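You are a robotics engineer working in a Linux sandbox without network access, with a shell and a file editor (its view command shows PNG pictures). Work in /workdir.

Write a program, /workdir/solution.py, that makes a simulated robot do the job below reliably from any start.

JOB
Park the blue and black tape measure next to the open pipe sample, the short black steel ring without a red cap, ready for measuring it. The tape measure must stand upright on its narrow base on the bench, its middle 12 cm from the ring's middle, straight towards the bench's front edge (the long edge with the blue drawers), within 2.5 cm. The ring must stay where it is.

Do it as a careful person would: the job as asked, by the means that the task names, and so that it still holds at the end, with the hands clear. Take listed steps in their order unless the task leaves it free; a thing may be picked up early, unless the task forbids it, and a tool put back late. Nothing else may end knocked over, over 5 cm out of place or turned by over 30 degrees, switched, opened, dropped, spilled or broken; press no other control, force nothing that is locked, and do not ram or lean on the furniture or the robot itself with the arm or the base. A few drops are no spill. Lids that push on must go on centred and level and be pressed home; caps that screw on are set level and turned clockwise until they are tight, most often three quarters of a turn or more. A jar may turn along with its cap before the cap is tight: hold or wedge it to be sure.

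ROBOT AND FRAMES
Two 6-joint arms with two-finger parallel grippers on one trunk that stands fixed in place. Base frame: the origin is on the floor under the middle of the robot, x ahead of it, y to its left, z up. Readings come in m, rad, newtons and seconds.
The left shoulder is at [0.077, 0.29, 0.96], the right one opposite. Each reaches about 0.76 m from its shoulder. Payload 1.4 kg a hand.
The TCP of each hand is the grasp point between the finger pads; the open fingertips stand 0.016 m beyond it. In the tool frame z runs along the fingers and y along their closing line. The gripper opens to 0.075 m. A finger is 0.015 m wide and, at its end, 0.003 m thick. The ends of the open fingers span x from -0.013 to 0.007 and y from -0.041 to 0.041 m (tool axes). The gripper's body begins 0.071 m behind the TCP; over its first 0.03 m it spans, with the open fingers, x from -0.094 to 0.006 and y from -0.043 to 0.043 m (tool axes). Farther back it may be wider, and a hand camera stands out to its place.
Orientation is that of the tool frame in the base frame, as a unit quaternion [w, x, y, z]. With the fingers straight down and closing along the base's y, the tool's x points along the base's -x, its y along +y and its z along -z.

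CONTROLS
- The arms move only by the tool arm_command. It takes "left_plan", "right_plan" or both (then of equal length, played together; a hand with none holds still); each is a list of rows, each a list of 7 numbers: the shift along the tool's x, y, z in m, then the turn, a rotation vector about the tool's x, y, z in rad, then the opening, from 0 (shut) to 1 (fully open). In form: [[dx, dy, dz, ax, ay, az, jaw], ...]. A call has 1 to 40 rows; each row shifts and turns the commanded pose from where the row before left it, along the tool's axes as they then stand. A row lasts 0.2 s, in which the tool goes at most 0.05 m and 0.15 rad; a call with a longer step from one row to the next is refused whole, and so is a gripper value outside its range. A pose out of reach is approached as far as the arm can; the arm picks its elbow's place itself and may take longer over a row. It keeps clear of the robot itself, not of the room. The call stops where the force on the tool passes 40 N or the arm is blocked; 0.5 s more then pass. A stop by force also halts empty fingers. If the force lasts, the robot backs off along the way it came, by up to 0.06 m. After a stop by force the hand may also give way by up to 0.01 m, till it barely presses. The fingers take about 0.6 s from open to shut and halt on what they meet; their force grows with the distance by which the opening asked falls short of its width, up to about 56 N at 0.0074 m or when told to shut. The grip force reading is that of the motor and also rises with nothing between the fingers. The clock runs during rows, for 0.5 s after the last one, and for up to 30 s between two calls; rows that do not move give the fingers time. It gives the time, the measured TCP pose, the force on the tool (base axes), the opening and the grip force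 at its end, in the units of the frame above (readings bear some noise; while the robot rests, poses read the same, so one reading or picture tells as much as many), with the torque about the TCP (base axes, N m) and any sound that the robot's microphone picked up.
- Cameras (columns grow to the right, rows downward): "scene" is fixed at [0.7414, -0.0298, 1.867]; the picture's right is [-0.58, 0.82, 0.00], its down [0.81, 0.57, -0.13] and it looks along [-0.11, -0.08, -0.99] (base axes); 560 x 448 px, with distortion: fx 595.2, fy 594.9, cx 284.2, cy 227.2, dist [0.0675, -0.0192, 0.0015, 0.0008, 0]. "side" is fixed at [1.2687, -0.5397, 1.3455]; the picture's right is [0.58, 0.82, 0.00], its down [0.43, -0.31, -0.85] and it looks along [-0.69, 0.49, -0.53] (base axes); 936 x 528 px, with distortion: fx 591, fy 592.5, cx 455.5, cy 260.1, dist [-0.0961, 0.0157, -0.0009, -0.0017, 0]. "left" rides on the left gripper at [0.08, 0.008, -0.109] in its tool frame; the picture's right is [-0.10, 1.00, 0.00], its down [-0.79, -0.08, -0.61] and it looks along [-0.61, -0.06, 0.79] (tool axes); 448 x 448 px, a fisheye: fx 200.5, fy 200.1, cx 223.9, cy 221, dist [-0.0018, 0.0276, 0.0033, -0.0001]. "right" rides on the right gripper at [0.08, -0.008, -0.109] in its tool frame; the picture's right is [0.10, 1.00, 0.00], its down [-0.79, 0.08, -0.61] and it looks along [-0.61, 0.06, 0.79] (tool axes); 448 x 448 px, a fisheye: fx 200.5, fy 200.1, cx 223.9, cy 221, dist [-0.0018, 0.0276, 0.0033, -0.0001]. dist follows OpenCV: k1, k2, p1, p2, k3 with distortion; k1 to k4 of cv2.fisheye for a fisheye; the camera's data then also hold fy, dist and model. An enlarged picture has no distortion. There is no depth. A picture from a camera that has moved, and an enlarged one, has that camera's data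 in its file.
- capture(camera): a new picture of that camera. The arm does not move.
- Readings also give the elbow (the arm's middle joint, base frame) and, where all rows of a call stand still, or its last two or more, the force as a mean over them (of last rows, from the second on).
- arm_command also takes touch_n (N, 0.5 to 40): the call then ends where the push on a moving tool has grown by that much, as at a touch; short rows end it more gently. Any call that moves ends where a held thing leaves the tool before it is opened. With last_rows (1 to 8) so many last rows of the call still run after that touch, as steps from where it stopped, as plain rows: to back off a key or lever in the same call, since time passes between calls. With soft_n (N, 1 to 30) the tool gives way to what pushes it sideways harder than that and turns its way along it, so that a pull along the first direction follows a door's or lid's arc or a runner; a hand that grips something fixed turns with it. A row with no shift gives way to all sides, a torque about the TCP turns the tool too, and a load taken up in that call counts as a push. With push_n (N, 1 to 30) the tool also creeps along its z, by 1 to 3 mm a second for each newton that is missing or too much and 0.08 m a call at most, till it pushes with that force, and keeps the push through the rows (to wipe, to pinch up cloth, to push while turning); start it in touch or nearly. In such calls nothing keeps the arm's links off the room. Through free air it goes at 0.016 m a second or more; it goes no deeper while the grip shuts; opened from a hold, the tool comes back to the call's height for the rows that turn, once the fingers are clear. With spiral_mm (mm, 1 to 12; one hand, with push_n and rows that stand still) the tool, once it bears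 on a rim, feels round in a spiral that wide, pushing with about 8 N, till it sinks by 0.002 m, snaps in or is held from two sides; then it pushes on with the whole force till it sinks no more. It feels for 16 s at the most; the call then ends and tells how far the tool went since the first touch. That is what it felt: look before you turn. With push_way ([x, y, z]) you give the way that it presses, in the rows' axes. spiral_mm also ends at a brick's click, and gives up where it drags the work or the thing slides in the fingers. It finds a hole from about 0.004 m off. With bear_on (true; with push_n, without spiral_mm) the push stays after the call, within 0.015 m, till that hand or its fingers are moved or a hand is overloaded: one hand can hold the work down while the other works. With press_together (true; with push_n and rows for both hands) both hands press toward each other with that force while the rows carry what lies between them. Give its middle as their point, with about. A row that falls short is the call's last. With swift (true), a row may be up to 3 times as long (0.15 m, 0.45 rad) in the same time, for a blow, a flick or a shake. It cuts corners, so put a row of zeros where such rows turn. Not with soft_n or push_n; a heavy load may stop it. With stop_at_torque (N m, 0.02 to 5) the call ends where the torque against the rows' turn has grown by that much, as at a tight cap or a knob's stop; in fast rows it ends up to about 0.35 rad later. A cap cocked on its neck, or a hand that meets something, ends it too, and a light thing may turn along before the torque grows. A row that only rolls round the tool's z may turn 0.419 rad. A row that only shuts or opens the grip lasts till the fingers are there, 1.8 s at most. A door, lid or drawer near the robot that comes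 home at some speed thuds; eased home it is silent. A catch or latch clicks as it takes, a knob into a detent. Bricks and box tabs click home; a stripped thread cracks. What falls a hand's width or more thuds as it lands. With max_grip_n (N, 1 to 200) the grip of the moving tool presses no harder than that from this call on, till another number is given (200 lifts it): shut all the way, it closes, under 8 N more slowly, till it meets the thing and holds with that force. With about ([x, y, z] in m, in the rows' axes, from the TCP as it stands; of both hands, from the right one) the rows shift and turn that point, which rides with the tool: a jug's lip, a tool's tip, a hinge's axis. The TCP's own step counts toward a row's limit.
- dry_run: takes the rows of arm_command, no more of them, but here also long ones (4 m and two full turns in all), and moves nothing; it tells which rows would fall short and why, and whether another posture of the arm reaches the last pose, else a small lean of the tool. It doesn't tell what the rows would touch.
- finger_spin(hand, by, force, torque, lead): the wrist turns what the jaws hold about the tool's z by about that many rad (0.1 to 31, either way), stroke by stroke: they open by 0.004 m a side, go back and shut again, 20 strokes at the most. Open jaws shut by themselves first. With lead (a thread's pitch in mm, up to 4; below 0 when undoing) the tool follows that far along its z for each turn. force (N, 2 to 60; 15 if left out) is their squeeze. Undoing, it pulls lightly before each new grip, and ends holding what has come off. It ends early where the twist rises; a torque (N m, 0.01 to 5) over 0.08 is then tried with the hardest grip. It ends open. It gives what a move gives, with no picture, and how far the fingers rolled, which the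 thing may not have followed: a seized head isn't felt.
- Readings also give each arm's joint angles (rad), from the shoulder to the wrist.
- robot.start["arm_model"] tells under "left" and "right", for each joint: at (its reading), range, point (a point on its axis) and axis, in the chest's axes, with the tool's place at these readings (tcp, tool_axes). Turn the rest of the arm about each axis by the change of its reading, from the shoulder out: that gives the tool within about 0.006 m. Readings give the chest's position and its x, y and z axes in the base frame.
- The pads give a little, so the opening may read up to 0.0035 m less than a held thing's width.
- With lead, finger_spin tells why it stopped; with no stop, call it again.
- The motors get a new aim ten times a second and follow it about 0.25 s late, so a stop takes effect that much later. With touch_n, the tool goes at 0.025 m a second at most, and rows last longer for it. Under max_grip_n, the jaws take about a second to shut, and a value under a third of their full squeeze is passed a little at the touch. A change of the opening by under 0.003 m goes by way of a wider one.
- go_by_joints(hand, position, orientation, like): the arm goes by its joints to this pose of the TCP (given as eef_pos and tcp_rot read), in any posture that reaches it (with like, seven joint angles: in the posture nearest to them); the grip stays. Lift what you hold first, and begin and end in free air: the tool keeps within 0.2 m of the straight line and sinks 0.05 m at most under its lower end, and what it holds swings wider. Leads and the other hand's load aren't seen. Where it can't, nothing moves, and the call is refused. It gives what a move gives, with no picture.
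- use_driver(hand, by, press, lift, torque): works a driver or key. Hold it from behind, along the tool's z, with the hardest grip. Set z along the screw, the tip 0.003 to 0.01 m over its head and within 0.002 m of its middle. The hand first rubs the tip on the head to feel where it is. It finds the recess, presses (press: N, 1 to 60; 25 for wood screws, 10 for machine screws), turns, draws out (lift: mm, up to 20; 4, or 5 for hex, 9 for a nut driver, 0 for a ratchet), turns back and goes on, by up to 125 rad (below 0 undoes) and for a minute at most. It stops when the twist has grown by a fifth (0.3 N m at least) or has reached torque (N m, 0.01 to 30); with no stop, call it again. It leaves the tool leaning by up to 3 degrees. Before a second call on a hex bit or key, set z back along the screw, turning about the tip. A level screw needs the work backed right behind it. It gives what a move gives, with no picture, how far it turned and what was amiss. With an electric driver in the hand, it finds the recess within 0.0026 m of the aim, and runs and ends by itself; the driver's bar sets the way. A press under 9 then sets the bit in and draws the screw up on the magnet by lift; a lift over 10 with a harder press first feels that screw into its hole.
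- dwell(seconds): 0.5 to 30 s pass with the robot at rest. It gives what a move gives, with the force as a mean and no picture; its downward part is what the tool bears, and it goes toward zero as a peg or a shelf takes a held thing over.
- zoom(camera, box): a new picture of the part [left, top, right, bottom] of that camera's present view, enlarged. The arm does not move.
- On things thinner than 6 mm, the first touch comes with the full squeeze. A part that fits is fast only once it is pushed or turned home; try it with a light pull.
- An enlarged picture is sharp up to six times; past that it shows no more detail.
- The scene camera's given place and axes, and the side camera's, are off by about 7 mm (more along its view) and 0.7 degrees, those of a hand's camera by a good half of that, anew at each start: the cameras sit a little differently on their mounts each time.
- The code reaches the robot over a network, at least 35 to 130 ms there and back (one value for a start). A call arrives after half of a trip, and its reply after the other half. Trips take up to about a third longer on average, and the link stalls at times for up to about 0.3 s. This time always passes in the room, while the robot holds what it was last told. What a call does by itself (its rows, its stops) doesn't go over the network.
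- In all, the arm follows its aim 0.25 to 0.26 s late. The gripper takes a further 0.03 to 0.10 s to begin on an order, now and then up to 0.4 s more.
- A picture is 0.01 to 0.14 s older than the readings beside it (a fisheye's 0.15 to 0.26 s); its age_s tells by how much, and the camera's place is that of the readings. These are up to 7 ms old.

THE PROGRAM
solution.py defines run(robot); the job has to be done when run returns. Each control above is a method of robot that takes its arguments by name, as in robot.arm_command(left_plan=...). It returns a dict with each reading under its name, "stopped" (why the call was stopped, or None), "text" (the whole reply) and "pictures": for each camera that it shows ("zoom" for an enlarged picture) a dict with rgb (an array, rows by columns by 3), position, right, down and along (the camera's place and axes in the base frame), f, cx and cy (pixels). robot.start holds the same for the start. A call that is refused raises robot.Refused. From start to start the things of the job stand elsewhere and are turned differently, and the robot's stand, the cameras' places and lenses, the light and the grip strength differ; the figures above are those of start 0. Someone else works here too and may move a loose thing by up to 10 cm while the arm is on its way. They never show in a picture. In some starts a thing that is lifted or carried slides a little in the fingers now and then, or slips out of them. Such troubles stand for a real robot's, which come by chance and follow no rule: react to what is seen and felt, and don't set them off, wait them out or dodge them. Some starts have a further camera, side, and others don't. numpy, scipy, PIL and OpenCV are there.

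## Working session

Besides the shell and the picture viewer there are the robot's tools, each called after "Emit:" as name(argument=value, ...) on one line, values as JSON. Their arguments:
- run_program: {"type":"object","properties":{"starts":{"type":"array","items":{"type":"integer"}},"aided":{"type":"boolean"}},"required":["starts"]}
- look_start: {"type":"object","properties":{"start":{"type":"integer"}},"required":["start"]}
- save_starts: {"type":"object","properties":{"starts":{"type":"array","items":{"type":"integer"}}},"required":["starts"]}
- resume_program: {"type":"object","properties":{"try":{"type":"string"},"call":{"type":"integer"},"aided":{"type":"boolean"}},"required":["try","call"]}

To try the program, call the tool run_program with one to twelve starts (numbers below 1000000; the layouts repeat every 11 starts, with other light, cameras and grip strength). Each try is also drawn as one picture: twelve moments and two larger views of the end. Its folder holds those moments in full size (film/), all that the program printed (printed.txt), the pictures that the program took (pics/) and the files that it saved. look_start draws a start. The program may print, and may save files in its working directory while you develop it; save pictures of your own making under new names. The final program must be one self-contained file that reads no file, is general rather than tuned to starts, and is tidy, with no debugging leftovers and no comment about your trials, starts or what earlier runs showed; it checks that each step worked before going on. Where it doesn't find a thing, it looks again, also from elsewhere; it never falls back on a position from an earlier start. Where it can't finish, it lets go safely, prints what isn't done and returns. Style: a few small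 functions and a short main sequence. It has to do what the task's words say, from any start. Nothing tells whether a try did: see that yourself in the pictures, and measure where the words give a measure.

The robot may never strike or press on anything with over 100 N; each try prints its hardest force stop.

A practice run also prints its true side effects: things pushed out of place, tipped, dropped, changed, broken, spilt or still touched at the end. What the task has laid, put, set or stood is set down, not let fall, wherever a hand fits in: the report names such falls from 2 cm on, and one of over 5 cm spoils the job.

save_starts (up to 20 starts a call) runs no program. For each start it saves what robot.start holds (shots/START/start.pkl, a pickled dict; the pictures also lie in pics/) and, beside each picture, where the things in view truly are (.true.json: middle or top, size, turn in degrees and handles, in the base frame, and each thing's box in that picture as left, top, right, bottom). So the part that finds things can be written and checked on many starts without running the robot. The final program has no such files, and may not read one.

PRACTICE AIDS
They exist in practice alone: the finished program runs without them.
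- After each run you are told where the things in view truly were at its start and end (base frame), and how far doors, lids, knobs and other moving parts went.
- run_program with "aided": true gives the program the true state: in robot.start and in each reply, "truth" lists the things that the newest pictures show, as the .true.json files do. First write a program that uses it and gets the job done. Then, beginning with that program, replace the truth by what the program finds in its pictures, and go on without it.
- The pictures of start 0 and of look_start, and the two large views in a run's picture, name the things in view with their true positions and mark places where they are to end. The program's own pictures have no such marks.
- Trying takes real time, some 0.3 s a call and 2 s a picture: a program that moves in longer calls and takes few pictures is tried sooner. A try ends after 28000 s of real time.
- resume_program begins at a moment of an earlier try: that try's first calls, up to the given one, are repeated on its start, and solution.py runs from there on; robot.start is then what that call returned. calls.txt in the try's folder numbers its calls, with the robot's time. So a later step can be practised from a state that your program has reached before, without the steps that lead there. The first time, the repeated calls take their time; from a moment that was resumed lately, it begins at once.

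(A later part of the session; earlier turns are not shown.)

Emit:
run_program(starts=[300,301,302,303,304,305,306,307,308,309,310,311])

```text
start 300: the program ran to its end; ended at 37 s after 20 calls; force stops 0; side effects: none; picture: runs/019_start300/film.png
truly, at the start (base frame, m): tape measure middle [0.572, -0.003, 0.883], turned 0.0 degrees; checking bench top top [0.715, -0.12, 0.85], turned -90.0 degrees; gauge anvil middle [0.57, -0.4, 0.93], slid to -0.0 (shut 0.0, open 0.062); pipe sample ring middle [0.699, -0.117, 0.88], turned -90.0 degrees
truly, at the end (base frame, m): tape measure middle [0.577, -0.118, 0.883], turned 0.0 degrees; checking bench top top [0.715, -0.12, 0.85], turned -90.0 degrees; gauge anvil middle [0.57, -0.4, 0.93], slid to -0.0 (shut 0.0, open 0.062); left bench drawer middle [0.451, -0.445, 0.679], slid to 0.0 (shut 0.0, open 0.34)
truly, parts that move: gauge anvil slides from 0 (shut) to 62 (open) mm: -0 at the start, -0 to -0 on the way, -0 at the end; left bench drawer slides from 0 (shut) to 340 (open) mm: 0 at the start, 0 to 0 on the way, 0 at the end; gauge power key slides from 0 (shut) to 4 (open) mm: -0 at the start, -0 to -0 on the way, -0 at the end
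Done: the tape measure stands 5 mm from its place in front of the ring.

start 301: the program ran to its end; ended at 94 s after 50 calls; force stops 0; side effects: none; picture: runs/019_start301/film.png
truly, at the start (base frame, m): tape measure middle [0.613, 0.021, 0.883], turned 0.0 degrees; checking bench top top [0.765, -0.12, 0.85], turned -90.0 degrees
truly, at the end (base frame, m): tape measure middle [0.625, -0.103, 0.883], turned 0.0 degrees; checking bench top top [0.765, -0.12, 0.85], turned -90.0 degrees; gauge anvil middle [0.62, -0.4, 0.93], slid to -0.0 (shut 0.0, open 0.062); sanding block middle [0.48, -0.315, 0.659], turned -85.0 degrees; left bench drawer middle [0.502, -0.445, 0.679], slid to 0.0 (shut 0.0, open 0.34)
truly, parts that move: gauge anvil slides from 0 (shut) to 62 (open) mm: -0 at the start, -0 to -0 on the way, -0 at the end; left bench drawer slides from 0 (shut) to 340 (open) mm: 0 at the start, 0 to 0 on the way, 0 at the end
Setback: stopped in row 12 (right hand): the held thing left the tool; the commanded pose is now the measured one
Setback: stopped in row 13 (right hand): the held thing left the tool; the commanded pose is now the measured one
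Done: the tape measure stands 2 mm from its place in front of the ring.

start 302: the program ran to its end; ended at 39 s after 20 calls; force stops 0; side effects: none; picture: runs/019_start302/film.png
truly, at the start (base frame, m): tape measure middle [0.613, 0.061, 0.883], turned 0.0 degrees; checking bench top top [0.765, -0.07, 0.85], turned -90.0 degrees; gauge anvil middle [0.62, -0.35, 0.93], slid to -0.0 (shut 0.0, open 0.062)
truly, at the end (base frame, m): tape measure middle [0.616, -0.079, 0.883], turned -2.0 degrees; checking bench top top [0.765, -0.07, 0.85], turned -90.0 degrees; gauge anvil middle [0.62, -0.35, 0.93], slid to -0.0 (shut 0.0, open 0.062); left bench drawer middle [0.501, -0.395, 0.679], slid to 0.0 (shut 0.0, open 0.34); sanding block middle [0.48, -0.265, 0.659], turned -85.0 degrees
truly, parts that move: gauge anvil slides from 0 (shut) to 62 (open) mm: -0 at the start, -0 to -0 on the way, -0 at the end; left bench drawer slides from 0 (shut) to 340 (open) mm: 0 at the start, 0 to 0 on the way, 0 at the end; gauge power key slides from 0 (shut) to 4 (open) mm: -0 at the start, -0 to -0 on the way, -0 at the end
Done: the tape measure stands 5 mm from its place in front of the ring.

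start 303: the program ran to its end; ended at 39 s after 20 calls; force stops 0; side effects: none; picture: runs/019_start303/film.png
truly, at the start (base frame, m): tape measure middle [0.604, -0.004, 0.883], turned 0.0 degrees; checking bench top top [0.765, -0.12, 0.85], turned -90.0 degrees; gauge anvil middle [0.62, -0.4, 0.93], slid to -0.0 (shut 0.0, open 0.062)
truly, at the end (base frame, m): tape measure middle [0.618, -0.107, 0.883], turned -1.0 degrees; checking bench top top [0.765, -0.12, 0.85], turned -90.0 degrees; gauge anvil middle [0.62, -0.4, 0.93], slid to -0.0 (shut 0.0, open 0.062); left bench drawer middle [0.501, -0.445, 0.679], slid to 0.0 (shut 0.0, open 0.34)
truly, parts that move: gauge anvil slides from 0 (shut) to 62 (open) mm: -0 at the start, -0 to -0 on the way, -0 at the end; left bench drawer slides from 0 (shut) to 340 (open) mm: 0 at the start, 0 to 0 on the way, 0 at the end
Done: the tape measure stands 2 mm from its place in front of the ring.

start 304: the program ran to its end; ended at 40 s after 20 calls; force stops 0; side effects: none; picture: runs/019_start304/film.png
truly, at the start (base frame, m): tape measure middle [0.621, -0.008, 0.883], turned 0.0 degrees; checking bench top top [0.765, -0.12, 0.85], turned -90.0 degrees; gauge anvil middle [0.62, -0.4, 0.93], slid to -0.0 (shut 0.0, open 0.062); left bench drawer middle [0.501, -0.445, 0.679], slid to 0.0 (shut 0.0, open 0.34)
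truly, at the end (base frame, m): tape measure middle [0.623, -0.123, 0.883], turned 0.0 degrees; checking bench top top [0.765, -0.12, 0.85], turned -90.0 degrees; gauge anvil middle [0.62, -0.4, 0.93], slid to -0.0 (shut 0.0, open 0.062); sanding block middle [0.48, -0.315, 0.659], turned -85.0 degrees; left bench drawer middle [0.501, -0.445, 0.679], slid to 0.0 (shut 0.0, open 0.34)
truly, parts that move: gauge anvil slides from 0 (shut) to 62 (open) mm: -0 at the start, -0 to -0 on the way, -0 at the end; left bench drawer slides from 0 (shut) to 340 (open) mm: 0 at the start, 0 to 0 on the way, 0 at the end; gauge power key slides from 0 (shut) to 4 (open) mm: -0 at the start, -0 to -0 on the way, -0 at the end
Done: the tape measure stands 6 mm from its place in front of the ring.

start 305: the program ran to its end; ended at 38 s after 20 calls; force stops 0; side effects: none; picture: runs/019_start305/film.png
truly, at the start (base frame, m): tape measure middle [0.568, 0.019, 0.883], turned 0.0 degrees; checking bench top top [0.715, -0.12, 0.85], turned -90.0 degrees; gauge anvil middle [0.57, -0.4, 0.93], slid to -0.0 (shut 0.0, open 0.062); sanding block middle [0.43, -0.315, 0.659], turned -85.0 degrees
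truly, at the end (base frame, m): tape measure middle [0.603, -0.108, 0.883], turned 1.0 degrees; checking bench top top [0.715, -0.12, 0.85], turned -90.0 degrees; gauge anvil middle [0.57, -0.4, 0.93], slid to -0.0 (shut 0.0, open 0.062); sanding block middle [0.43, -0.315, 0.659], turned -85.0 degrees; left bench drawer middle [0.451, -0.445, 0.679], slid to 0.0 (shut 0.0, open 0.34)
truly, parts that move: gauge anvil slides from 0 (shut) to 62 (open) mm: -0 at the start, -0 to -0 on the way, -0 at the end; left bench drawer slides from 0 (shut) to 340 (open) mm: 0 at the start, 0 to 0 on the way, 0 at the end; gauge power key slides from 0 (shut) to 4 (open) mm: -0 at the start, -0 to -0 on the way, -0 at the end
Done: the tape measure stands 9 mm from its place in front of the ring.

start 306: the program ran to its end; ended at 37 s after 20 calls; force stops 0; side effects: none; picture: runs/019_start306/film.png
truly, at the start (base frame, m): tape measure middle [0.565, 0.055, 0.883], turned 0.0 degrees; checking bench top top [0.715, -0.07, 0.85], turned -90.0 degrees; gauge anvil middle [0.57, -0.35, 0.93], slid to -0.0 (shut 0.0, open 0.062); pipe sample ring middle [0.683, -0.067, 0.88], turned -90.0 degrees; left bench drawer middle [0.451, -0.395, 0.679], slid to 0.0 (shut 0.0, open 0.34)
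truly, at the end (base frame, m): tape measure middle [0.557, -0.065, 0.883], turned 0.0 degrees; checking bench top top [0.715, -0.07, 0.85], turned -90.0 degrees; gauge anvil middle [0.57, -0.35, 0.93], slid to -0.0 (shut 0.0, open 0.062); left bench drawer middle [0.451, -0.395, 0.679], slid to 0.0 (shut 0.0, open 0.34)
truly, parts that move: gauge anvil slides from 0 (shut) to 62 (open) mm: -0 at the start, -0 to -0 on the way, -0 at the end; left bench drawer slides from 0 (shut) to 340 (open) mm: 0 at the start, 0 to 0 on the way, 0 at the end
Done: the tape measure stands 6 mm from its place in front of the ring.

start 307: the program ran to its end; ended at 126 s after 66 calls; force stops 0; side effects: none; picture: runs/019_start307/film.png
truly, at the start (base frame, m): tape measure middle [0.651, 0.054, 0.883], turned 0.0 degrees; checking bench top top [0.815, -0.07, 0.85], turned -90.0 degrees; gauge anvil middle [0.67, -0.35, 0.93], slid to -0.0 (shut 0.0, open 0.062); sanding block middle [0.53, -0.265, 0.659], turned -85.0 degrees
truly, at the end (base frame, m): tape measure middle [0.68, -0.075, 0.883], turned -1.0 degrees; checking bench top top [0.815, -0.07, 0.85], turned -90.0 degrees; gauge anvil middle [0.67, -0.35, 0.93], slid to -0.0 (shut 0.0, open 0.062); left bench drawer middle [0.551, -0.395, 0.679], slid to 0.0 (shut 0.0, open 0.34)
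truly, parts that move: gauge anvil slides from 0 (shut) to 62 (open) mm: -0 at the start, -0 to -0 on the way, -0 at the end; left bench drawer slides from 0 (shut) to 340 (open) mm: 0 at the start, 0 to 0 on the way, 0 at the end; gauge power key slides from 0 (shut) to 4 (open) mm: -0 at the start, -0 to -0 on the way, -0 at the end
Setback: stopped in row 13 (right hand): the held thing left the tool; the commanded pose is now the measured one
Setback: stopped in row 10 (right hand): the held thing left the tool; the commanded pose is now the measured one
Done: the tape measure stands 5 mm from its place in front of the ring.

start 308: the program ran to its end; ended at 75 s after 38 calls; force stops 0; side effects: none; picture: runs/019_start308/film.png
truly, at the start (base frame, m): tape measure middle [0.66, 0.054, 0.883], turned 0.0 degrees; checking bench top top [0.815, -0.07, 0.85], turned -90.0 degrees; gauge anvil middle [0.67, -0.35, 0.93], slid to -0.0 (shut 0.0, open 0.062)
truly, at the end (base frame, m): tape measure middle [0.691, -0.044, 0.883], turned 17.0 degrees; checking bench top top [0.815, -0.07, 0.85], turned -90.0 degrees; gauge anvil middle [0.67, -0.35, 0.93], slid to -0.0 (shut 0.0, open 0.062); left bench drawer middle [0.551, -0.395, 0.679], slid to 0.0 (shut 0.0, open 0.34); sanding block middle [0.53, -0.265, 0.659], turned -85.0 degrees
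truly, parts that move: gauge anvil slides from 0 (shut) to 62 (open) mm: -0 at the start, -0 to -0 on the way, -0 at the end; left bench drawer slides from 0 (shut) to 340 (open) mm: 0 at the start, 0 to 0 on the way, 0 at the end; gauge power key slides from 0 (shut) to 4 (open) mm: -0 at the start, -0 to -0 on the way, -0 at the end
Done: the tape measure stands 2 mm from its place in front of the ring.

start 309: the program ran to its end; ended at 39 s after 20 calls; force stops 0; side effects: none; picture: runs/019_start309/film.png
truly, at the start (base frame, m): tape measure middle [0.563, -0.005, 0.883], turned 0.0 degrees; checking bench top top [0.715, -0.12, 0.85], turned -90.0 degrees; gauge anvil middle [0.57, -0.4, 0.93], slid to -0.0 (shut 0.0, open 0.062)
truly, at the end (base frame, m): tape measure middle [0.595, -0.098, 0.883], turned 2.0 degrees; checking bench top top [0.715, -0.12, 0.85], turned -90.0 degrees; gauge anvil middle [0.57, -0.4, 0.93], slid to -0.0 (shut 0.0, open 0.062); left bench drawer middle [0.451, -0.445, 0.679], slid to 0.0 (shut 0.0, open 0.34)
truly, parts that move: gauge anvil slides from 0 (shut) to 62 (open) mm: -0 at the start, -0 to -0 on the way, -0 at the end; left bench drawer slides from 0 (shut) to 340 (open) mm: 0 at the start, 0 to 0 on the way, 0 at the end; gauge power key slides from 0 (shut) to 4 (open) mm: -0 at the start, -0 to -0 on the way, -0 at the end
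Done: the tape measure stands 3 mm from its place in front of the ring.

start 310: the program ran to its end; ended at 40 s after 21 calls; force stops 0; side effects: none; picture: runs/019_start310/film.png
truly, at the start (base frame, m): tape measure middle [0.608, 0.002, 0.883], turned 0.0 degrees; checking bench top top [0.765, -0.12, 0.85], turned -90.0 degrees; gauge anvil middle [0.62, -0.4, 0.93], slid to -0.0 (shut 0.0, open 0.062); sanding block middle [0.48, -0.315, 0.659], turned -85.0 degrees
truly, at the end (base frame, m): tape measure middle [0.648, -0.096, 0.883], turned 3.0 degrees; checking bench top top [0.765, -0.12, 0.85], turned -90.0 degrees; gauge anvil middle [0.62, -0.4, 0.93], slid to -0.0 (shut 0.0, open 0.062); sanding block middle [0.48, -0.315, 0.659], turned -85.0 degrees; left bench drawer middle [0.501, -0.445, 0.679], slid to 0.0 (shut 0.0, open 0.34)
truly, parts that move: gauge anvil slides from 0 (shut) to 62 (open) mm: -0 at the start, -0 to -0 on the way, -0 at the end; left bench drawer slides from 0 (shut) to 340 (open) mm: 0 at the start, 0 to 0 on the way, 0 at the end; gauge power key slides from 0 (shut) to 4 (open) mm: -0 at the start, -0 to -0 on the way, -0 at the end
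Done: the tape measure stands 6 mm from its place in front of the ring.

start 311: the program ran to its end; ended at 38 s after 20 calls; force stops 0; side effects: none; picture: runs/019_start311/film.png
truly, at the start (base frame, m): tape measure middle [0.572, -0.003, 0.883], turned 0.0 degrees; checking bench top top [0.715, -0.12, 0.85], turned -90.0 degrees; gauge anvil middle [0.57, -0.4, 0.93], slid to -0.0 (shut 0.0, open 0.062); pipe sample ring middle [0.699, -0.117, 0.88], turned -90.0 degrees; thing middle [0.67, 0.574, 0.879], turned -90.0 degrees
truly, at the end (base frame, m): tape measure middle [0.573, -0.115, 0.883], turned 0.0 degrees; checking bench top top [0.715, -0.12, 0.85], turned -90.0 degrees; gauge anvil middle [0.57, -0.4, 0.93], slid to -0.0 (shut 0.0, open 0.062); left bench drawer middle [0.451, -0.445, 0.679], slid to 0.0 (shut 0.0, open 0.34)
truly, parts that move: gauge anvil slides from 0 (shut) to 62 (open) mm: -0 at the start, -0 to -0 on the way, -0 at the end; left bench drawer slides from 0 (shut) to 340 (open) mm: 0 at the start, 0 to 0 on the way, 0 at the end; gauge power key slides from 0 (shut) to 4 (open) mm: -0 at the start, -0 to -0 on the way, -0 at the end
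Done: the tape measure stands 7 mm from its place in front of the ring.
```

```bash
cd /workdir && md5sum solution.py && wc -l solution.py && python3 -m py_compile solution.py && echo compiled && grep -nE "DEBUG|open\(|truth|imwrite|\.save\(" solution.py; true
```

```text
9ac5dfd325726866ba5afee544e52a34  solution.py
464 solution.py
compiled
```

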